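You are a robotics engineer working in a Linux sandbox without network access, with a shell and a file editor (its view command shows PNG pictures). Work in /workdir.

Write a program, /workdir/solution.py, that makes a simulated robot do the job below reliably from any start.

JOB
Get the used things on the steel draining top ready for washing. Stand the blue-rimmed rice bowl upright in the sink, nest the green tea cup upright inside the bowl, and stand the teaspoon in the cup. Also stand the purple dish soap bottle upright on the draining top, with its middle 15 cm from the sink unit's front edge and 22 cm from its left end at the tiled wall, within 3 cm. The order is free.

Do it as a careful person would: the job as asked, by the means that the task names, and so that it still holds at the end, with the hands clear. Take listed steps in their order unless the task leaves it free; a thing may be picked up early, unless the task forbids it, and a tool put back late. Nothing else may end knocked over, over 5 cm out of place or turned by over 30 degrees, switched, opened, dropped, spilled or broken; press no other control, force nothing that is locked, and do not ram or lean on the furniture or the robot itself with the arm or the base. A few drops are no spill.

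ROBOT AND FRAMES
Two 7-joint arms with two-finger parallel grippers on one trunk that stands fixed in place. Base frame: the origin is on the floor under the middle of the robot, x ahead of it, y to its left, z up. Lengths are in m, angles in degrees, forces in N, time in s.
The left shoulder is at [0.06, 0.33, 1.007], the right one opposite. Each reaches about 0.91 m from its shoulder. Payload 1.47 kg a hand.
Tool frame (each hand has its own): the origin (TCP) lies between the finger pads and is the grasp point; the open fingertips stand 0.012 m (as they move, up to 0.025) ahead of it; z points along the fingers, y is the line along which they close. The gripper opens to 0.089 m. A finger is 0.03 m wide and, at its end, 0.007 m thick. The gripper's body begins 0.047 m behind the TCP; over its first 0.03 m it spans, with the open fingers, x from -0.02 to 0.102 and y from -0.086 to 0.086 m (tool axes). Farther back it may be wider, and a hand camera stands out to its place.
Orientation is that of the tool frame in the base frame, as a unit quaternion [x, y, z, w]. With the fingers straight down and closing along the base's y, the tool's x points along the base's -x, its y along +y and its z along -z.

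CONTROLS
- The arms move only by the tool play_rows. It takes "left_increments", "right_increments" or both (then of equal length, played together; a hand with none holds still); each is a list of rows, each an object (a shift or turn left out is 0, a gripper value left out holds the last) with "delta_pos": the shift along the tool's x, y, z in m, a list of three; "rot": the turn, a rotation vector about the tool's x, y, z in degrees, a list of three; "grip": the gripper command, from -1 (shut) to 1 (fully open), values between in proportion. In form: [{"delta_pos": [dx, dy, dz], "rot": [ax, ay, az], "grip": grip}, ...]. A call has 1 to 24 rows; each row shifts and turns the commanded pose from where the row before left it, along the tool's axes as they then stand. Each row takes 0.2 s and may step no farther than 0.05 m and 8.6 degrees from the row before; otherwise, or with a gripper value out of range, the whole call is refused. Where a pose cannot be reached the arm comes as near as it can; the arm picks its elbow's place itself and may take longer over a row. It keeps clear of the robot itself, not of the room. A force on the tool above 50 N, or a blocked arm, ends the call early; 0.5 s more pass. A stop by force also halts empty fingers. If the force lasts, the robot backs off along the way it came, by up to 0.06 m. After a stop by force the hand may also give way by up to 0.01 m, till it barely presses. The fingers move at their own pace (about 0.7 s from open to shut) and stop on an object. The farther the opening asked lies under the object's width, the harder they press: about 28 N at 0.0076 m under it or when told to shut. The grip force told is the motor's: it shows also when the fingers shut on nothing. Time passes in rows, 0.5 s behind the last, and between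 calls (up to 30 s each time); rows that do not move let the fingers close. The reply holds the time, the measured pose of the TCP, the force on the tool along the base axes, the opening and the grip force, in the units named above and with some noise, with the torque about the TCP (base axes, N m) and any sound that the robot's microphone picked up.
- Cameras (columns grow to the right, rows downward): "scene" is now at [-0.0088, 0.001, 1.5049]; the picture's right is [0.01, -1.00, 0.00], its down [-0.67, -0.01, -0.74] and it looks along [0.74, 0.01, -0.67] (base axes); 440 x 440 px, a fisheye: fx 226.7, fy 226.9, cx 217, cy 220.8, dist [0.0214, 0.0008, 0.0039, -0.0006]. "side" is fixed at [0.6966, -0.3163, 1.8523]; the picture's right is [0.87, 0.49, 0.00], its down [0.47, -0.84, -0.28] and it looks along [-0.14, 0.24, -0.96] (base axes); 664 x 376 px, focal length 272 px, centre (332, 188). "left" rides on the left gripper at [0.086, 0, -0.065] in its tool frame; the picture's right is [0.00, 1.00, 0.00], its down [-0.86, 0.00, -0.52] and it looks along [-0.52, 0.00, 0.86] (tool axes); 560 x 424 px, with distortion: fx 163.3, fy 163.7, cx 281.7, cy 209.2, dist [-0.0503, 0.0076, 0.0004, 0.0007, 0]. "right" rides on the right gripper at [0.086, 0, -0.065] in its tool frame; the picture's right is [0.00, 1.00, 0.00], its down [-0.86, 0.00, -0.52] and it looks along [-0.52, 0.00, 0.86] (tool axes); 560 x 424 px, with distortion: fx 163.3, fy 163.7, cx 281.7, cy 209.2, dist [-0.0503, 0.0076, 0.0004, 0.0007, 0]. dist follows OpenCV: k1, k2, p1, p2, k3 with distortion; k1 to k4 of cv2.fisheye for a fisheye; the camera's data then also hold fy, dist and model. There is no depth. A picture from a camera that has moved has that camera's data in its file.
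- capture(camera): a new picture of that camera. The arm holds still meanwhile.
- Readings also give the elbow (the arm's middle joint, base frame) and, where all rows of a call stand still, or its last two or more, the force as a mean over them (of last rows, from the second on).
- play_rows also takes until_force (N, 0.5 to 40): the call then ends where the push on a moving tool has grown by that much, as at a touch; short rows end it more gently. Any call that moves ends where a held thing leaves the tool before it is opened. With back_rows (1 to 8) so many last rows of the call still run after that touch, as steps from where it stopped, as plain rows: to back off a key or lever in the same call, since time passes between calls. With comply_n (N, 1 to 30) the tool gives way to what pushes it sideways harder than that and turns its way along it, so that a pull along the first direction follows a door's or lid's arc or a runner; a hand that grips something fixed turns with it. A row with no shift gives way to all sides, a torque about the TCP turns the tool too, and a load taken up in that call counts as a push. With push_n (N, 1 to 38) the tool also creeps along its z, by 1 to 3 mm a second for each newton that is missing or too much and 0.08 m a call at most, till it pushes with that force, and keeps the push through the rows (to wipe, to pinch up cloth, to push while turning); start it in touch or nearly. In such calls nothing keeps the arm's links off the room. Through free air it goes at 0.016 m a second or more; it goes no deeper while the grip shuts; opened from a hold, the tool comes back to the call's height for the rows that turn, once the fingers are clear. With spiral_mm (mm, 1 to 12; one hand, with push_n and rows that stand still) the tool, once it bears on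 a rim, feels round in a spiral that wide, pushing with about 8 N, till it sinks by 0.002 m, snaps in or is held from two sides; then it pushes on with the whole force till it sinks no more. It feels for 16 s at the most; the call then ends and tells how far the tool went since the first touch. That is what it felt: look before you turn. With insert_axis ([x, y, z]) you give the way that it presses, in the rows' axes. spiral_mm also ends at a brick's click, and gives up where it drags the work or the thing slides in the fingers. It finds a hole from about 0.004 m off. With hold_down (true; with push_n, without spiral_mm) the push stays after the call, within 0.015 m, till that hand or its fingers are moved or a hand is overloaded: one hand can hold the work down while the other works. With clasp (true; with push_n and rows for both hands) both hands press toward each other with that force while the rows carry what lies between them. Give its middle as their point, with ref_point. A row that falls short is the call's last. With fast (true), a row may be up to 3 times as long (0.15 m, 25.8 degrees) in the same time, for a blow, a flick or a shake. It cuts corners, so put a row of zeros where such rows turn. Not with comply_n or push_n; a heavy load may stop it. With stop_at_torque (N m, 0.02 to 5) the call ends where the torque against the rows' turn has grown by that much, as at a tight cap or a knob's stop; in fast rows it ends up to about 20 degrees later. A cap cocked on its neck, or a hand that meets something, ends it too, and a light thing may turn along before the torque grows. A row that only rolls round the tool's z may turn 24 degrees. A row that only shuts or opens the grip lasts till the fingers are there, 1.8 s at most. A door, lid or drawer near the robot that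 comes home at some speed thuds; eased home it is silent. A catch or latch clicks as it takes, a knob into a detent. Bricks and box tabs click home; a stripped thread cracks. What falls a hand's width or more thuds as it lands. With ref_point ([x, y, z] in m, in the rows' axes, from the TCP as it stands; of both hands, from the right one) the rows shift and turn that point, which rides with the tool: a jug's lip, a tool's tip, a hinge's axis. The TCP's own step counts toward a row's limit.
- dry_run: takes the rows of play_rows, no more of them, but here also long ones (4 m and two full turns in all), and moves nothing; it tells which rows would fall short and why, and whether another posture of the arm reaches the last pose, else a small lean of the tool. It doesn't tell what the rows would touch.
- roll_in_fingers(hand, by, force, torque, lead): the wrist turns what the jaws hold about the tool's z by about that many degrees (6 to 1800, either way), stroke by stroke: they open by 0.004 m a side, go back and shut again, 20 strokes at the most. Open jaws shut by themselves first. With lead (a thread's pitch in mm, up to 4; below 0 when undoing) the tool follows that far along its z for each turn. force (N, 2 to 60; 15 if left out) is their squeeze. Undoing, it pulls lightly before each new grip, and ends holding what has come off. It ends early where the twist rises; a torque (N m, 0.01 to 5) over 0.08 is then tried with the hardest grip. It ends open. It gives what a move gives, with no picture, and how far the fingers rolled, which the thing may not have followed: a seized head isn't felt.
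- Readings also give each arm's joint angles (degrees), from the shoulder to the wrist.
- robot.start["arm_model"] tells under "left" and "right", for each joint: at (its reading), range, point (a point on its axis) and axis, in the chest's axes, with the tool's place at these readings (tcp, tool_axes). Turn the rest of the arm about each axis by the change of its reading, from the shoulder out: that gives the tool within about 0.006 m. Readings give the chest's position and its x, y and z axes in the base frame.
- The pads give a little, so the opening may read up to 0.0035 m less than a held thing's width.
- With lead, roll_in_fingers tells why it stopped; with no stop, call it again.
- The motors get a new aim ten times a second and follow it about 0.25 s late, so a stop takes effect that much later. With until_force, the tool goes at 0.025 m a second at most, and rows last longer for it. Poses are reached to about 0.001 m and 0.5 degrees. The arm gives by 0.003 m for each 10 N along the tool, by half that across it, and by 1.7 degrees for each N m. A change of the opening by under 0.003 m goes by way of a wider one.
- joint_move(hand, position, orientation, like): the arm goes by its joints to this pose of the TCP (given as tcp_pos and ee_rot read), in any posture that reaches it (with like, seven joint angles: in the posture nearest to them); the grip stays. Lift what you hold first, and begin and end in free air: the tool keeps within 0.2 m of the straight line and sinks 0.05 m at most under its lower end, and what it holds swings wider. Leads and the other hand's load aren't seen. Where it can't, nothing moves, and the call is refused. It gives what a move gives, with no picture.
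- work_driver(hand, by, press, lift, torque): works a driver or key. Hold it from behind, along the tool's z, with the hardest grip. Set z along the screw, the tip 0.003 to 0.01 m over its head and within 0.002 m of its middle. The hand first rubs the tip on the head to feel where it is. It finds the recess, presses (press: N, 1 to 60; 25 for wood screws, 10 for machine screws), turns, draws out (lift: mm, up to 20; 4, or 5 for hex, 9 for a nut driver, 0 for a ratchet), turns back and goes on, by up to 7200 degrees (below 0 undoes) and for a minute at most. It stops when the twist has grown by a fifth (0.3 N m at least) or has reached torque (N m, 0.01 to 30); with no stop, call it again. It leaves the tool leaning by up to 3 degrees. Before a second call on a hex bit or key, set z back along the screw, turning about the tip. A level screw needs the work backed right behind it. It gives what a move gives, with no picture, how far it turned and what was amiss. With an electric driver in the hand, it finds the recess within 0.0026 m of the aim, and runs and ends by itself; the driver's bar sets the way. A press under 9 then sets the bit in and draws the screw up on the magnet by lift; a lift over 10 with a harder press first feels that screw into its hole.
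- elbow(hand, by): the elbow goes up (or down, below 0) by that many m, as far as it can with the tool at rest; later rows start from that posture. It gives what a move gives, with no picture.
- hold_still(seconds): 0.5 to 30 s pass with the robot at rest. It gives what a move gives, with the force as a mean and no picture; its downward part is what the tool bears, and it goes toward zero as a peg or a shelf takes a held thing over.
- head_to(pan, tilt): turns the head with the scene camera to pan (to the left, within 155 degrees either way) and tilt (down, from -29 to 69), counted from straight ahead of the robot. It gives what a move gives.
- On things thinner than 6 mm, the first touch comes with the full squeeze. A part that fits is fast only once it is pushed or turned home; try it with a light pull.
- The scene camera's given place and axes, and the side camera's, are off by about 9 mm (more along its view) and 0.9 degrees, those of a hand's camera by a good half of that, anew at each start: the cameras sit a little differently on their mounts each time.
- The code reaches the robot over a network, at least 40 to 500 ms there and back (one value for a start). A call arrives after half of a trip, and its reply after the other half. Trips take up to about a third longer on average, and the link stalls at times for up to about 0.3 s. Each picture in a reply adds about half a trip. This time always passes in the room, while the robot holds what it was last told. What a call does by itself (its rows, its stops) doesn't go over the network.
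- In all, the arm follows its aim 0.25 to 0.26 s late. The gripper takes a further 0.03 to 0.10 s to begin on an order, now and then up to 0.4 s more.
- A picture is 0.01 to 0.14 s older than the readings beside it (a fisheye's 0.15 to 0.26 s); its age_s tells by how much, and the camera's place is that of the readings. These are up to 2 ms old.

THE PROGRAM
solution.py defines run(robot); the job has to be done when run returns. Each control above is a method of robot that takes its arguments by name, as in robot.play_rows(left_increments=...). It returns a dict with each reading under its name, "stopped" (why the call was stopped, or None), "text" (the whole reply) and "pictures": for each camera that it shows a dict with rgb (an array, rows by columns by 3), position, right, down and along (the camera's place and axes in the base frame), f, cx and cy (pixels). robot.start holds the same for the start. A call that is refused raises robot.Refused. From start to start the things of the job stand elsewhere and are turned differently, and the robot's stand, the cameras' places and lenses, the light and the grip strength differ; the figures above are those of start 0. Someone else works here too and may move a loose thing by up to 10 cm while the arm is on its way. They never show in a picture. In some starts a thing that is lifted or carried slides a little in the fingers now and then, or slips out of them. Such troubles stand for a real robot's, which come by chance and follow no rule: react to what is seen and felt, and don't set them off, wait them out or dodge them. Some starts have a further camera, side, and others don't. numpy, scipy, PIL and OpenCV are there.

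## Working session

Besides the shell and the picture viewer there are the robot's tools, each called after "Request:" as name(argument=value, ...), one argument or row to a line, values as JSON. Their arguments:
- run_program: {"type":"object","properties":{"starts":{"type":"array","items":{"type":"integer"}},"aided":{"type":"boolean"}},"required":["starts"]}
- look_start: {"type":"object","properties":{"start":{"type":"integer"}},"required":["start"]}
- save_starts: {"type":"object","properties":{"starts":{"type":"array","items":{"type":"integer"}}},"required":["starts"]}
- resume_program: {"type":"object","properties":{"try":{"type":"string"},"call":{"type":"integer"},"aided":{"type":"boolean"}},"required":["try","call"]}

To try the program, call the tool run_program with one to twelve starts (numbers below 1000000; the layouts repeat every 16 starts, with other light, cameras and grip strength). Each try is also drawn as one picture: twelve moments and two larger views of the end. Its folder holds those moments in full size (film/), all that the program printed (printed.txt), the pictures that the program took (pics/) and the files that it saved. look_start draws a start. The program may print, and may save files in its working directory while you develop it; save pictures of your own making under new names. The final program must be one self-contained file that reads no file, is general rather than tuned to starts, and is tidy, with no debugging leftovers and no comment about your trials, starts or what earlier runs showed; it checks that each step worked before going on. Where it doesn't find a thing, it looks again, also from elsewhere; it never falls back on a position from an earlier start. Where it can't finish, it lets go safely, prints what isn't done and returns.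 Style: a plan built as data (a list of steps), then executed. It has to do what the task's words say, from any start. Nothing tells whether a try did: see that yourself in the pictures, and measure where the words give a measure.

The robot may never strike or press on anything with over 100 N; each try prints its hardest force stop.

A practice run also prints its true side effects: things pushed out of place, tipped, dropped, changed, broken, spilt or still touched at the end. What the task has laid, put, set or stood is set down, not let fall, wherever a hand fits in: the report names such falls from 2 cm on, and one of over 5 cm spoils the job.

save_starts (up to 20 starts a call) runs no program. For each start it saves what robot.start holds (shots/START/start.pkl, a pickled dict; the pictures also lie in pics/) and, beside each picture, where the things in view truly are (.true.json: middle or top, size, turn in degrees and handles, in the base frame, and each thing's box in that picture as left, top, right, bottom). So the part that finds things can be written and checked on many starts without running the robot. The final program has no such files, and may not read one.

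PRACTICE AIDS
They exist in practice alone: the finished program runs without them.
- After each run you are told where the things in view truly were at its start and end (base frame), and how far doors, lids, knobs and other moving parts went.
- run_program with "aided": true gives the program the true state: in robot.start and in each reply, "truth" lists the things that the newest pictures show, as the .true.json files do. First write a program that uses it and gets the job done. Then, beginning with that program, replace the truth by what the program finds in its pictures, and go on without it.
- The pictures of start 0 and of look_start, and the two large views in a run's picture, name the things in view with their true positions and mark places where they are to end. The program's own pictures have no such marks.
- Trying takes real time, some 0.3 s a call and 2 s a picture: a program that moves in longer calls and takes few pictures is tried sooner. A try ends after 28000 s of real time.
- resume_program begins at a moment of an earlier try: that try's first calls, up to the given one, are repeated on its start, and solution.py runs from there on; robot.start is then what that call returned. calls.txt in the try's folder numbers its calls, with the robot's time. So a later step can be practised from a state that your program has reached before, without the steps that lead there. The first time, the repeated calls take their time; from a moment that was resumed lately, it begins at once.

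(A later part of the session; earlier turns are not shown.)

```bash
cd /workdir; ls; wc -l src/*.py; ls runs 2>/dev/null | tail -20; cat mk.sh show.sh
```

```text
__pycache__
cal6.pkl
caps.txt
carve.py
carve2.py
dev.py
exp
hullview.py
kin.py
mk.sh
pics
runs
shots
show.sh
solution.py
src
src_v8
start0
tools.py
  148 src/10_geometry.py
   57 src/20_room.py
   92 src/25_things.py
  126 src/30_arm.py
  108 src/40_view.py
  289 src/45_finding.py
  272 src/50_motion.py
  231 src/60_world.py
  242 src/70_handling.py
  205 src/80_plan.py
 1770 total
003_start0
004_start0
005_start0
006_start0
007_start1
008_start0
008_start2
008_start3
008_start4
009_start13
009_start15
009_start3
009_start4
009_start5
009_start6
009_start7
009_start9
#!/bin/sh
cd /workdir; cat src/*.py exp/rec.py $1 > solution.py; python -m py_compile solution.py
#!/bin/sh
# short log of a run: show.sh N [pattern]
cat /workdir/runs/$(printf %03d ${1%_*})_start${1#*_}/dbg.txt | grep -E "${2:-TROUBLE|=====|hold|touch|!!|stopped|plan_pick|REFUSED|Error|END|unit}" | grep -v "changed by as much" | cut -c1-${3:-170}
```

```bash
cd /workdir; cat src/10_geometry.py src/20_room.py src/25_things.py
```

```text
"""Stack the used bowl, cup and spoon in the sink and stand the soap on the draining top.

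Lengths are in metres. Poses are 4 x 4 matrices in the base frame, often many of them stacked.
"""
import copy
import itertools
from collections import namedtuple

import cv2
import numpy as np
from scipy import ndimage
from scipy.optimize import least_squares
from scipy.spatial import cKDTree
from scipy.spatial.transform import Rotation


class Trouble(Exception):
    """Something did not go as planned; the step may be tried again."""


class Moved(Trouble):
    """A thing is not where it was when the move was planned."""


class NoRoute(Trouble):
    """A held thing cannot be carried where it should go."""


class Refusal(Trouble):
    """The robot has refused a call, and nothing has moved."""


# ---------------------------------------------------------------- geometry

AHEAD, LEFT, UP = np.eye(3)


def unit(v):
    return v / np.linalg.norm(v, axis=-1, keepdims=True)


def pose(rotation=np.eye(3), position=np.zeros(3)):
    rotation, position = np.asarray(rotation, float), np.asarray(position, float)
    out = np.zeros(np.broadcast_shapes(rotation.shape[:-2], position.shape[:-1]) + (4, 4))
    out[..., :3, :3], out[..., :3, 3], out[..., 3, 3] = rotation, position, 1.0
    return out


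def shift(vector):
    return pose(position=vector)


def turn(axis, degrees):
    """Pose that turns about an axis through the origin."""
    vector = np.radians(np.asarray(degrees, float))[..., None] * axis
    return pose(Rotation.from_rotvec(vector).as_matrix())


def nudge(values):
    """Pose from a shift and a rotation vector in degrees."""
    return pose(Rotation.from_rotvec(values[..., 3:], degrees=True).as_matrix(), values[..., :3])


def inverse(frame):
    return np.linalg.inv(frame)


def carry(frame, points):
    """Points of one frame in its parent's axes; a stack of frames gives a stack of point lists."""
    origin = frame[:3, 3] if frame.ndim == 2 else frame[..., None, :3, 3]
    return np.asarray(points, float) @ np.swapaxes(frame[..., :3, :3], -1, -2) + origin


def difference(start, end):
    """Shift and rotation vector, in base axes, that lead from start to end."""
    rotation = end[..., :3, :3] @ np.swapaxes(start[..., :3, :3], -1, -2)
    return end[..., :3, 3] - start[..., :3, 3], Rotation.from_matrix(rotation).as_rotvec()


def apart(start, end):
    """Distance and angle in degrees between poses."""
    move, spin = difference(start, end)
    return np.linalg.norm(move, axis=-1), np.degrees(np.linalg.norm(spin, axis=-1))


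def blend(start, end, share):
    move, spin = difference(start, end)
    return pose(Rotation.from_rotvec(spin * share).as_matrix() @ start[..., :3, :3],
                start[..., :3, 3] + move * share)


def tilt_of(frame):
    return np.degrees(np.arccos(np.clip(frame[..., 2, 2], -1, 1)))


def heading_of(vector):
    return np.degrees(np.arctan2(vector[1], vector[0]))


def tool_attitude(heading, lean, roll=0.0):
    """Fingers down with the camera toward heading, then leant toward the camera and rolled.

    With a lean above 0 the fingers point toward the heading and the camera is on top.
    """
    return turn(UP, heading) @ turn(AHEAD, roll) @ turn(LEFT, -np.asarray(lean)) @ turn(AHEAD, 180)


def combinations(*choices):
    """Every combination of the choices, as one array per choice."""
    return np.array(list(itertools.product(*choices)), float).T


def circle(radius, height, count=48):
    angle = np.linspace(0, 2 * np.pi, count, endpoint=False)
    return np.stack([radius * np.cos(angle), radius * np.sin(angle), np.full(count, height)], 1)


def rounded(points, half):
    """A ring of points pulled apart into a rectangle with round corners."""
    return points + np.sign(np.round(points, 9)) * [*half, 0]


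def corners_of(xs, ys, zs):
    return combinations(xs, ys, zs).T


def box_distance(points, low, high):
    outside = np.maximum(np.asarray(low) - points, points - np.asarray(high))
    return np.linalg.norm(np.maximum(outside, 0), axis=-1) + np.minimum(outside.max(-1), 0)


def cylinder_distance(points, start, end, radius):
    start, end = np.asarray(start, float), np.asarray(end, float)
    offset = points - (start + end) / 2
    along = offset @ unit(end - start)
    side = np.sqrt(np.maximum((offset ** 2).sum(-1) - along ** 2, 0)) - radius
    cap = np.abs(along) - np.linalg.norm(end - start) / 2
    return np.hypot(np.maximum(side, 0), np.maximum(cap, 0)) + np.minimum(np.maximum(side, cap), 0)


def shell_distance(points, profile, half):
    """Distance from a wall, twice half thick, turned about z from a profile of radii and heights."""
    flat = np.stack([np.hypot(points[..., 0], points[..., 1]), points[..., 2]], -1)[..., None, :] - profile[:-1]
    along = np.diff(profile, axis=0)
    share = np.clip((flat * along).sum(-1) / (along ** 2).sum(-1), 0, 1)
    return np.linalg.norm(flat - share[..., None] * along, axis=-1).min(-1) - half


# ---------------------------------------------------------------- the sink unit and its fittings
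# Unit frame: origin on the floor under the middle of the front edge, x to the back, y to the left.

TOP, SINK_FLOOR = 0.80, 0.64
LEFT_END, RIGHT_END, DEPTH = 0.494, -0.5, 0.55
SINK_MIDDLE, SINK_HALF = np.array([0.245, -0.146]), np.array([0.198, 0.294])
SINK_CORNER, SINK_TAPER = 0.10, 0.035
DRAIN, DRAIN_RADIUS = np.array([0.291, -0.147, 0.635]), 0.0842
LID, LID_RADIUS = np.array([0.403, 0.418, TOP]), 0.073
FITTING_BOXES = [
    ((0.485, -0.5, 0.7), (0.6, 0.5, 0.89)),         # back ledge
    ((0.415, -0.05, 1.005), (0.6, 0.245, 1.40)),    # water heater
    ((0.385, 0.015, 1.055), (0.42, 0.085, 1.13)),   # its dial
    ((0.43, 0.09, 0.87), (0.6, 0.5, 1.04)),         # gas hose and cocks
    ((0.465, -0.23, 0.90), (0.6, 0.09, 1.07)),      # tap and water valve
    ((0.13, -0.5, 1.085), (0.21, -0.445, 1.31)),    # sponge on its hook
    ((0.30, 0.26, 1.26), (0.6, 0.42, 1.55)),        # cloth
    ((0.05, 0.22, 1.41), (0.6, 0.5, 1.55)),         # its rail
]
FITTING_CYLINDERS = [
    ((0.44, 0.115, 0.95), (0.385, 0.075, 1.005), 0.02),     # outlet hose
    ((0.395, 0.09, 0.997), (0.355, -0.005, 1.044), 0.022),
    ((0.36, 0.01, 1.042), (0.33, -0.115, 1.036), 0.022),
    ((0.329, -0.115, 1.04), (0.329, -0.115, 0.893), 0.033),  # its head and lever
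    ((0.48, -0.175, 0.922), (0.375, -0.293, 0.91), 0.026),  # spout
    (LID, LID + 0.028 * UP, LID_RADIUS),
]
ROBOT_BOXES = [((-0.25, -0.46, 0.0), (0.2, 0.46, 0.745))]
ROBOT_CYLINDERS = [((-0.07, 0, 0.7), (-0.07, 0, 1.45), 0.05), ((-0.05, 0, 1.38), (-0.05, 0, 1.65), 0.11)]


def inside_sink(points):
    """How far points of the unit frame lie inside the sink's side walls; below 0 outside."""
    narrowing = SINK_TAPER * np.clip((TOP - points[..., 2]) / (TOP - SINK_FLOOR), 0, 1)
    corner = np.abs(points[..., :2] - SINK_MIDDLE) - SINK_HALF + SINK_CORNER
    outside = np.linalg.norm(np.maximum(corner, 0), axis=-1) + np.minimum(corner.max(-1), 0)
    return SINK_CORNER - outside - narrowing


def surface_distance(points):
    """Distance of unit-frame points from the top and the sink's floor and sides."""
    height = points[..., 2] - TOP
    free = np.maximum(inside_sink(points), -points[..., 0])
    beside = np.where(free > 0, np.hypot(free, np.maximum(height, 0)), np.maximum(height, free))
    return np.minimum(beside, points[..., 2] - SINK_FLOOR)


def fitting_distance(points):
    """Distance of unit-frame points from the walls and all that is fixed to them."""
    nearest = np.minimum(np.minimum(LEFT_END - points[..., 1], points[..., 1] - RIGHT_END), DEPTH - points[..., 0])
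    for box in FITTING_BOXES:
        nearest = np.minimum(nearest, box_distance(points, *box))
    for cylinder in FITTING_CYLINDERS:
        nearest = np.minimum(nearest, cylinder_distance(points, *cylinder))
    return nearest


# ---------------------------------------------------------------- the things of the job
# A thing's frame has its origin under its middle and z up as it normally stands or lies.

FINGER_MARGIN = 0.003       # room to keep round the fingers and what they hold

# How a coloured thing shows: the points that its outline runs round, the weights of red, green and
# blue that bring its colour out, and how that colour runs from inside the outline to outside it.
Look = namedtuple("Look", "hull colour profile")
RIM, EDGE = (-0.6, 1, -0.4), (1, 0, -1)


class Thing:
    """What a thing looks like, what room it takes, how it can rest, and where it was last seen."""

    def __init__(self, name, parts, balls, rests, look=None, axis=UP):
        self.name, self.parts, self.rests, self.look = name, parts, rests, look
        self.spheres = np.array([(*centre, radius, FINGER_MARGIN) for ring, radius in balls for centre in ring])
        self.middle = (self.spheres[:, :3].min(0) + self.spheres[:, :3].max(0)) / 2
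        self.ends = self.middle + np.outer((-0.5, 0.5), axis) * np.ptp(self.spheres[:, :3] @ axis)
        self.pose, self.doubt = None, np.inf

    @property
    def centre(self):
        return carry(self.pose, self.middle)

    def stray(self, place):
        """How far its ends would lie, at that pose, from where they were last seen."""
        return np.linalg.norm(carry(place, self.ends) - carry(self.pose, self.ends), axis=1).max()

    def rest_near(self, place):
        """The way of resting that is most like that pose."""
        return max(self.rests, key=lambda rest: rest[2, :3] @ place[2, :3])

    def distance(self, points):
        local = carry(inverse(self.pose), points)
        return np.min([measure(local, *sizes) for measure, *sizes in self.parts], axis=0)

    def lowest(self, places):
        """Height of its lowest point at each of these poses."""
        return (carry(places, self.spheres[:, :3])[..., 2] - self.spheres[:, 3]).min(-1)

    def carried(self, in_hand):
        """Its spheres in the tool frame."""
        return np.column_stack([carry(in_hand, self.spheres[:, :3]), self.spheres[:, 3:]])


def dish(name, colour, outside, floor, lying):
    """An open round dish from its outer profile of radii and heights."""
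    wall = np.vstack([(0, floor - 0.002), (outside[1][0] - 0.004, floor - 0.002), np.subtract(outside[2:], (0.002, 0))])
    balls = [(circle(radius - 0.004, max(height - 0.003, 0.005), 12), 0.004) for radius, height in outside[::2]]
    rim = circle(wall[-1, 0], wall[-1, 1] - 0.0005)
    return Thing(name, [(shell_distance, wall, 0.002)], balls, [np.eye(4), lying], Look(rim, colour, RIM))


BOWL_FLOOR, CUP_FLOOR = 0.008, 0.008
BOWL_RIM, CUP_RIM = (0.0578, 0.06), (0.0328, 0.078)
BODY_HEIGHT, BOTTLE_HALF, CAP_RADIUS, SPOUT_RADIUS = 0.148, (0.029, 0.02), 0.013, 0.0055
SPOON_TIP, SCOOP_MIDDLE = np.array([0.066, 0, 0.007]), 0.0455


def rice_bowl():
    outside = [(0.023, 0.005), (0.0374, 0.018), (0.0435, 0.03), (0.051, 0.045), BOWL_RIM]
    return dish("bowl", (-5, 0, 5), outside, BOWL_FLOOR, shift(0.061 * UP) @ turn(AHEAD, 180))


def tea_cup():
    outside = [(0.0246, 0.004), (0.0268, 0.012), (0.030, 0.04), (0.0315, 0.058), CUP_RIM]
    return dish("cup", (-6, 12, -6), outside, CUP_FLOOR, shift(0.027 * UP) @ turn(AHEAD, 85.5))


def soap_bottle():
    x, y = BOTTLE_HALF
    parts = [(box_distance, (-x, -y, 0), (x, y, 0.15)), (cylinder_distance, 0.15 * UP, 0.17 * UP, CAP_RADIUS),
             (cylinder_distance, 0.17 * UP, 0.189 * UP, SPOUT_RADIUS)]
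    balls = [(corners_of((-0.022, 0.022), (-0.013, 0.013), np.linspace(0.008, 0.143, 6)), 0.007),
             (np.outer((0.011, 0.16, 0.18), UP), 0.011)]
    hull = np.vstack([rounded(circle(radius, height, 16), (0.0212, 0.0114))
                      for radius, height in ((0.002, 0), (0.005, 0.004), (0.005, 0.143), (0.002, BODY_HEIGHT))])
    rests = [np.eye(4), shift(y * UP) @ turn(AHEAD, 90), shift(x * UP) @ turn(LEFT, 90)]
    return Thing("bottle", parts, balls, rests, Look(hull, (2, -4, 2), EDGE))


def teaspoon():
    parts = [(box_distance, (-0.063, -0.005, 0), (-0.01, 0.005, 0.004)),
             (box_distance, (-0.01, -0.003, 0), (0.024, 0.003, 0.007)),
             (box_distance, (0.024, -0.013, 0), (0.066, 0.013, 0.008))]
    balls = [(np.linspace((-0.06, 0, 0.004), (0.02, 0, 0.005), 9), 0.003),
             ([(0.045, -0.009, 0.005), (0.045, 0.009, 0.005), (0.056, -0.005, 0.005), (0.056, 0.005, 0.005),
               (0.033, 0, 0.005), (0.062, 0, 0.005)], 0.003)]
    return Thing("spoon", parts, balls, [np.eye(4)], axis=AHEAD)
```

```bash
cd /workdir; cat src/30_arm.py src/50_motion.py
```

```text
# ---------------------------------------------------------------- model of an arm

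OPEN = 0.089
# Spheres round the right arm with all joints at 0: link, centre from the shoulder, radius.
LINK_SPHERES = [
    (2, (0, 0, .10), .055), (2, (0, 0, .17), .05), (2, (.03, 0, .24), .05),
    (2, (.0525, .02, .293), .055), (2, (.0525, -.03, .293), .055),
    (3, (.0525, -.08, .293), .055), (3, (.015, -.08, .338), .055), (3, (-.025, -.075, .385), .055),
    (3, (-.025, -.035, .39), .052), (3, (-.025, 0, .395), .052), (3, (-.025, 0, .445), .05),
    (3, (-.025, 0, .49), .05), (4, (-.025, -.04, .54), .042), (4, (-.025, -.06, .585), .042),
    (4, (-.025, -.058, .6355), .05), (5, (-.025, -.02, .6355), .046), (5, (-.025, .018, .6355), .047),
    (5, (-.065, .01, .64), .046), (5, (-.101, 0, .643), .05), (5, (-.101, 0, .685), .044),
    (5, (-.101, 0, .72), .05),
]
UPPER_ARM, WRIST_ON = slice(0, 5), slice(14, None)
LINK_MARGIN, WRIST_MARGIN, HAND_MARGIN, SELF_MARGIN = 0.018, 0.012, 0.007, 0.03
JOINT_MARGIN = np.radians(7)
ELBOW_BEND = np.radians([30, 172])
SEED_RANGE = np.radians([[-70, -45, -40, 50, -130, 0, -170], [90, 50, 100, 150, 130, 140, 170]])
EASY_POSTURE, EASY_RANGE = np.radians([[0, -5, 25, 105, 0, 80, 0], [55, 45, 55, 60, 80, 70, 200]])


def finger_pivot(opening):
    """Where a finger hinges (tool y and z) at this opening; its tip lies 0.061 farther along z."""
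    side = opening / 2 + 0.026
    return side, -0.091 + np.sqrt(0.055 ** 2 - (side - 0.035) ** 2)


def fingertip_reach(opening):
    return finger_pivot(opening)[1] + 0.061


def hand_spheres(opening):
    """Rows of x, y, z, radius and margin round the gripper, in the tool frame."""
    side, depth = finger_pivot(opening)
    knuckle = np.arctan2(depth + 0.091, side - 0.035) - np.radians(22)
    pad = opening / 2
    body = [(0, .016, -.122, .043), (0, .025, -.09, .034), (0, .03, -.067, .024),
            (0, .035 + .048 * np.cos(knuckle), -.091 + .048 * np.sin(knuckle), .012)]
    finger = [(0, side, depth, .011), (0, pad + .016, depth + .016, .013)]
    for x in (-1, 1):
        finger += [(x * .008, pad + .008, depth + .028, .009), (x * .0095, pad + .005, depth + .043, .007),
                   (x * .0115, pad + .0035, depth + .0575, .0042)]
    half = [row + (HAND_MARGIN,) for row in body] + [row + (FINGER_MARGIN,) for row in finger]
    camera = [(0, 0, -.067, .024), (.055, 0, -.10, .024), (.086, 0, -.07, .027)]
    return np.vstack([half, np.multiply(half, [1, -1, 1, 1, 1]), [row + (HAND_MARGIN,) for row in camera]])


def awkwardness(joints):
    """How far postures are from an easy one, and how near to a straight wrist."""
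    return 0.12 * (((joints - EASY_POSTURE) / EASY_RANGE) ** 2).sum(-1) + 0.4 * np.exp(-(joints[..., 5] / 0.3) ** 2)


class Kinematics:
    """Forward and inverse kinematics of one arm, for many postures (radians) at once."""

    def __init__(self, model, chest, mirrored):
        self.points = carry(chest, model["point"])
        self.axes = unit(np.array(model["axis"])) @ chest[:3, :3].T
        self.tool = chest @ pose(np.transpose(model["tool_axes"]), model["tcp"])
        self.limits = np.radians(model["range"])
        self.limits[3] = ELBOW_BEND
        straight = self.links(-np.radians([model["at"]]))[0]
        self.points = np.array([carry(link, point) for link, point in zip(straight, self.points)])
        self.axes = np.einsum("jab,jb->ja", straight[:, :3, :3], self.axes)
        self.tool = straight[6] @ self.tool
        self.sphere_links = [link for link, _, _ in LINK_SPHERES]
        centres = np.array([centre for _, centre, _ in LINK_SPHERES]) * [1, -1 if mirrored else 1, 1]
        self.sphere_centres = self.points[1] + centres @ chest[:3, :3].T
        self.sphere_sizes = np.array([(radius, LINK_MARGIN if link < 4 else WRIST_MARGIN)
                                      for link, _, radius in LINK_SPHERES])
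        self.flange = np.hstack([carry(inverse(self.tool), self.sphere_centres), self.sphere_sizes])[-3:]

    def links(self, joints):
        frames, frame = [], np.eye(4)
        for axis, point, angle in zip(self.axes, self.points, joints.T):
            cross = np.cross(np.eye(3), axis)
            rotation = (np.eye(3) + np.sin(angle)[:, None, None] * cross
                        + (1 - np.cos(angle))[:, None, None] * (cross @ cross))
            frame = frame @ pose(rotation, point - rotation @ point)
            frames.append(frame)
        return np.stack(frames, 1)

    def forward(self, joints):
        return self.links(joints)[:, 6] @ self.tool

    def approach(self, joints, targets, damping=1e-5, longest=0.6):
        """One least-motion step toward the targets, the way the arm itself follows a row."""
        links = self.links(joints)
        tools = links[:, 6] @ self.tool
        axes = np.einsum("njab,jb->nja", links[..., :3, :3], self.axes)
        points = np.einsum("njab,jb->nja", links[..., :3, :3], self.points) + links[..., :3, 3]
        rates = np.concatenate([np.cross(axes, tools[:, None, :3, 3] - points), axes], -1)
        wanted = np.concatenate(difference(tools, targets), -1)[..., None]
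        step = (rates @ np.linalg.solve(np.swapaxes(rates, 1, 2) @ rates + damping * np.eye(6), wanted))[..., 0]
        return joints + step * np.minimum(1, longest / (np.abs(step).max(1, keepdims=True) + 1e-9))

    def reaches(self, joints, targets):
        distance, angle = apart(self.forward(joints), targets)
        return (distance < 0.002) & (angle < 1)

    def postures(self, targets, tries, random):
        """Several postures for each target: the targets' indices and the joints."""
        index = np.repeat(np.arange(len(targets)), tries)
        joints = random.uniform(*SEED_RANGE, (len(index), 7))
        for damping in [1e-2] * 7 + [1e-4] * 7:
            joints = (self.approach(joints, targets[index], damping) + np.pi) % (2 * np.pi) - np.pi
        good = self.reaches(joints, targets[index]) & (self.joint_slack(joints) > 0)
        return index[good], joints[good]

    def joint_slack(self, joints):
        """Room to the joints' ends, scaled to compare with clearances."""
        room = np.minimum(joints - self.limits[:, 0], self.limits[:, 1] - joints).min(-1)
        return 0.15 * (room - JOINT_MARGIN)

    def spheres(self, joints, tool_spheres):
        """Centres (postures x spheres x 3), radii and margins of the arm and what rides on it."""
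        links = self.links(joints)
        own = links[:, self.sphere_links]
        arm = np.einsum("nsab,sb->nsa", own[..., :3, :3], self.sphere_centres) + own[..., :3, 3]
        tools = links[:, 6] @ self.tool
        hand = tool_spheres[:, :3] @ np.swapaxes(tools[:, :3, :3], 1, 2) + tools[:, None, :3, 3]
        sizes = np.vstack([self.sphere_sizes, tool_spheres[:, 3:]])
        return np.concatenate([arm, hand], 1), sizes[:, 0], sizes[:, 1]


# ---------------------------------------------------------------- moving an arm

MOST_ROWS = 24
BRISK, CAREFUL, SLOW = 0.045, 0.028, 0.012      # longest step of a row
DEGREES_PER_METRE = 180                         # how a turn counts against a step
LEVERAGE = [1, 1, 1, 1, 0.5, 0.5, 0.15]         # how far each joint moves the arm, roughly
NO_LOAD = np.zeros((0, 5))
SURFACE = "surface"

# How a move is made: the fingers' width, the spheres of their load, the thing that is out of the
# way because it is carried, and what fingers and load may touch.
Bearing = namedtuple("Bearing", "width load carried touching", defaults=(NO_LOAD, None, ()))


class Arm:
    """One arm: its readings, how clear a posture is, and its moves."""

    def __init__(self, world, name):
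        self.world, self.name, self.robot = world, name, world.robot
        start = world.readings
        chest = pose(np.transpose(start["chest axes"]), start["chest position"])
        self.model = Kinematics(start["arm_model"][name], chest, mirrored=name == "left")
        self.aim = self.tool
        self.width = OPEN
        self.held, self.in_hand, self.grip = None, None, None
        self.camera_error, self.empty_views = np.eye(4), []

    def reading(self, what):
        return self.world.readings[f"{self.name}_{what}"]

    @property
    def joints(self):
        return np.radians(self.reading("joint angles"))

    @property
    def tool(self):
        return pose(Rotation.from_quat(self.reading("ee_rot")).as_matrix(), self.reading("tcp_pos"))

    @property
    def bearing(self):
        load = self.held.carried(self.in_hand) if self.held else NO_LOAD
        return Bearing(np.clip(self.reading("opening"), 0, OPEN), load, self.held)

    def spheres(self, joints, bearing):
        return self.model.spheres(joints, np.vstack([hand_spheres(bearing.width), bearing.load]))

    def slack(self, joints, bearing):
        """Clearance beyond its margin of every sphere in every posture; the last column is the joints'."""
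        centres, radii, margins = self.spheres(joints, bearing)
        slack = np.minimum(self.world.slack(centres, radii, margins, bearing),
                           self.robot_distance(centres, radii) - SELF_MARGIN - radii)
        return np.column_stack([slack, self.model.joint_slack(joints)])

    def hand_slack(self, tools, bearing):
        """The least clearance of the hand alone at each of these poses."""
        spheres = np.vstack([self.model.flange, hand_spheres(bearing.width), bearing.load])
        return self.world.slack(carry(tools, spheres[:, :3]), spheres[:, 3], spheres[:, 4], bearing).min(-1)

    def robot_distance(self, centres, radii):
        """Distance of this arm's spheres from the trunk, the other arm and its own upper arm."""
        other = self.world.other_arm(self)
        there, sizes, _ = other.spheres(other.joints[None], other.bearing)
        squares = (centres ** 2).sum(-1)[..., None] - 2 * centres @ there[0].T + (there[0] ** 2).sum(-1)
        nearest = (np.sqrt(np.maximum(squares, 0)) - sizes).min(-1)
        for box in ROBOT_BOXES:
            nearest = np.minimum(nearest, box_distance(centres, *box))
        for cylinder in ROBOT_CYLINDERS:
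            nearest = np.minimum(nearest, cylinder_distance(centres, *cylinder))
        for arm in (self, other):
            shoulder = arm.model.points[1]
            column = cylinder_distance(centres[:, WRIST_ON], shoulder - 0.3 * UP, shoulder + 0.06 * UP, 0.09)
            nearest[:, WRIST_ON] = np.minimum(nearest[:, WRIST_ON], column)
        upper = np.linalg.norm(centres[:, WRIST_ON, None] - centres[:, None, UPPER_ARM], axis=-1)
        nearest[:, WRIST_ON] = np.minimum(nearest[:, WRIST_ON], (upper - radii[UPPER_ARM]).min(-1))
        return nearest

    def play(self, rows, **options):
        """Play rows; tells why they stopped, or None."""
        for first in range(0, len(rows), MOST_ROWS):
            increments = {f"{self.name}_increments": rows[first:first + MOST_ROWS]}
            stopped = self.world.call("play_rows", **increments, **options)["stopped"]
            if stopped:
                return stopped
        return None

    def trace(self, poses, **options):
        """Go through the poses, one a row; tells why that stopped, or None."""
        rows, before = [], self.aim
        for target in poses:
            step, before = inverse(before) @ target, target
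            spin = Rotation.from_matrix(step[:3, :3]).as_rotvec(degrees=True)
            rows.append({"delta_pos": step[:3, 3].tolist(), "rot": spin.tolist()})
        stopped = self.play(rows, **options)
        distance, angle = apart(before, self.tool)
        if stopped or distance > 0.008 or angle > 3:
            self.aim = self.tool
            return stopped or "it fell short"
        self.aim = before
        return None

    def follow(self, *targets, pace=BRISK):
        """Go straight to each target in turn, easing in and out."""
        for target in targets:
            distance, angle = apart(self.aim, target)
            if distance < 0.0003 and angle < 0.1:
                continue
            count = max(1, int(np.ceil(np.pi / 2 * max(distance, angle / DEGREES_PER_METRE) / pace)))
            calls = int(np.ceil(count / MOST_ROWS))
            shares = (1 - np.cos(np.linspace(0, np.pi, int(np.ceil(count / calls)) + 1)[1:])) / 2
            for left in range(calls, 0, -1):
                stopped = self.trace([blend(self.aim, target, share / left) for share in shares])
                if stopped:
                    raise Trouble(f"the {self.name} arm did not arrive: {stopped}")

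    def feel(self, target, force=3.0, step=0.004):
        """Go slowly toward the target till something is touched; tells whether it was."""
        count = max(1, int(np.ceil(apart(self.aim, target)[0] / step)))
        poses = [blend(self.aim, target, (k + 1) / count) for k in range(count)]
        return self.trace(poses, until_force=force) is not None

    def set_width(self, *widths):
        """Open or shut the fingers to each width in turn; tells the width that they then have."""
        self.width = widths[-1]
        if self.play([{"grip": float(np.clip(2 * width / OPEN - 1, -1, 1))} for width in widths]):
            self.aim = self.tool
        return self.reading("opening")

    def go_to_one_of(self, tools, costs, what):
        """Take the hand to the best of these poses that the arm reaches with room to spare."""
        usable = cheapest(costs, self.hand_slack(tools, self.bearing) > 0.01, 60)
        self.travel(Rehearsal.starting_at(self, tools[usable], costs[usable], self.bearing).best(what).start)

    def travel(self, goal):
        """Go by the joints to a posture, round whatever is in the way."""
        for _ in range(3):
            stretches = self.joint_path(goal)
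            if all(self.joint_move(joints) for joints in stretches[:-1]):
                self.joint_move(goal)
                return
        raise Trouble(f"the {self.name} arm did not take up its posture")

    def joint_move(self, joints, halvings=2):
        """One stretch of a joint path, in halves if it is refused; tells whether the arm ended in that posture."""
        target = self.model.forward(joints[None])[0]
        try:
            stopped = self.world.call(
                "joint_move", hand=self.name, position=target[:3, 3].tolist(), like=np.degrees(joints).tolist(),
                orientation=Rotation.from_matrix(target[:3, :3]).as_quat().tolist())["stopped"]
        except Refusal:
            if not halvings:
                raise
            return self.joint_move((self.joints + joints) / 2, halvings - 1) and self.joint_move(joints, halvings - 1)
        self.aim = self.tool if stopped else target
        if stopped:
            raise Trouble(f"the {self.name} arm did not arrive: {stopped}")
        wanted, reached = self.model.spheres(np.array([joints, self.joints]), NO_LOAD)[0]
        return np.linalg.norm(wanted - reached, axis=-1).max() < 0.03

    def joint_path(self, goal):
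        """Postures that lead to the goal by clear stretches, each straight in the joints."""
        start, random, bearing = self.joints, self.world.random, self.bearing
        ends = self.slack(np.array([start, goal]), bearing) - 0.002

        def clear(origins, targets, room):
            """Which stretches keep room, or near the path's ends as much as those have."""
            origins, targets = np.broadcast_arrays(np.atleast_2d(origins), np.atleast_2d(targets))
            alive = np.arange(len(origins))
            for shares in ([.5], [.25, .75], np.arange(1, 8, 2) / 8, np.arange(1, 32, 2) / 32):
                if len(alive):
                    share = np.reshape(shares, (-1, 1, 1))
                    joints = (origins[alive] * (1 - share) + targets[alive] * share).reshape(-1, 7)
                    away = [0.06 * np.linalg.norm((joints - end) * LEVERAGE, axis=1)[:, None] for end in (start, goal)]
                    needed = np.minimum(room, np.minimum(ends[0] + away[0], ends[1] + away[1]))
                    roomy = (self.slack(joints, bearing) >= needed)[:, :-1]
                    alive = alive[roomy.reshape(len(shares), len(alive), -1).all((0, 2))][:40]
            return alive

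        for room, spread in [(0.02, 0.25), (0.015, 0.4), (0.008, 0.5)] + [(0.0, 0.35), (0.0, 0.7)] * 3:
            if len(clear(start, goal, room)):
                return in_stretches([start, goal])
            share, roll, stray = random.uniform(0, 1, (3, 400, 1))
            share = np.hstack([share] * 6 + [roll])
            vias = start * (1 - share) + goal * share + spread * np.sqrt(stray) * random.normal(size=(400, 7))
            slack = self.slack(vias, bearing)
            vias = vias[(slack[:, :-1].min(1) > room) & (slack[:, -1] > 0)]
            vias = vias[np.argsort(np.linalg.norm(vias - start, axis=1) + np.linalg.norm(vias - goal, axis=1))]
            first, second = np.meshgrid(clear(start, vias, room), clear(vias, goal, room))
            paths = np.stack(np.broadcast_arrays(start, vias[first.ravel()], vias[second.ravel()], goal), 1)
            lengths = np.linalg.norm(np.diff(paths, axis=1), axis=-1)
            paths = paths[np.argsort(lengths.sum(1) + 0.5 * (lengths[:, 1] > 0))[:150]]
            for path in paths[clear(paths[:, 1], paths[:, 2], room)]:
                return in_stretches(path)
        raise Trouble(f"no clear way for the {self.name} arm")


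def in_stretches(path):
    """The postures of a joint path, cut short enough for the tool to stay near its straight lines."""
    return [start + (end - start) * (k + 1) / count
            for start, end in zip(path, path[1:])
            for count in [int(np.ceil(np.abs(end - start).max() / np.radians(110)))]
            for k in range(count)]


def cheapest(costs, allowed, most):
    """Indices of the allowed candidates that cost least."""
    indices = np.flatnonzero(allowed)
    return indices[np.argsort(costs[indices], kind="stable")][:most]


Candidate = namedtuple("Candidate", "index start end cost")


class Rehearsal:
    """Many candidate ways of doing a move, followed in thought and thinned out leg by leg."""

    def __init__(self, arm, index, joints, costs):
        self.arm, self.index, self.start, self.joints, self.cost = arm, index, joints, joints, costs

    @classmethod
    def going_on(cls, arm, joints, costs):
        """Candidates that all begin in one posture."""
        return cls(arm, np.arange(len(costs)), np.tile(joints, (len(costs), 1)), costs)

    @classmethod
    def starting_at(cls, arm, tools, costs, bearing, near=None):
        """Candidates that begin at these poses in any posture, best near to the present one or another."""
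        if not len(tools):
            return cls.going_on(arm, arm.joints, costs)
        index, joints = arm.model.postures(tools, max(10, 300 // len(tools)), arm.world.random)
        effort = awkwardness(joints) + 0.06 * np.linalg.norm(joints - (arm.joints if near is None else near), axis=1)
        rehearsal = cls(arm, index, joints, costs[index] + effort)
        return rehearsal.judge(arm.slack(joints, bearing).min(1) - 0.004) if len(index) else rehearsal

    def judge(self, slack):
        """Charge for little clearance and keep the best candidates that have some."""
        self.cost = self.cost + np.exp(-np.maximum(slack, 0) / 0.008)
        return self.keep(cheapest(self.cost, slack > 0, 200))

    def keep(self, chosen):
        self.index, self.start, self.joints, self.cost = (
            part[chosen] for part in (self.index, self.start, self.joints, self.cost))
        return self

    def leg(self, targets, bearing):
        """Follow each candidate in a straight line to its target."""
        if not len(self.index):
            return self
        model = self.arm.model
        origins, targets = model.forward(self.joints), targets[self.index]
        distance, angle = apart(origins, targets)
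        count = int(np.ceil(max(distance.max() / 0.025, angle.max() / 9, 1)))
        least = np.full(len(targets), np.inf)
        for k in range(count):
            before, between = self.joints, blend(origins, targets, (k + 1) / count)
            self.joints = model.approach(model.approach(before, between), between)
            smooth = model.reaches(self.joints, between) & (np.abs(self.joints - before).max(1) < 0.4)
            least = np.minimum(least, self.arm.slack(self.joints, bearing).min(1))
            alive = smooth & (least > 0)
            origins, targets, least = origins[alive], targets[alive], least[alive]
            if not len(self.keep(alive).index):
                break
        return self.judge(least)

    def __iter__(self):
        return (Candidate(*parts) for parts in zip(self.index, self.start, self.joints, self.cost))

    def best(self, what):
        for candidate in self:
            return candidate
        raise Trouble(f"no clear way to {what}")
```

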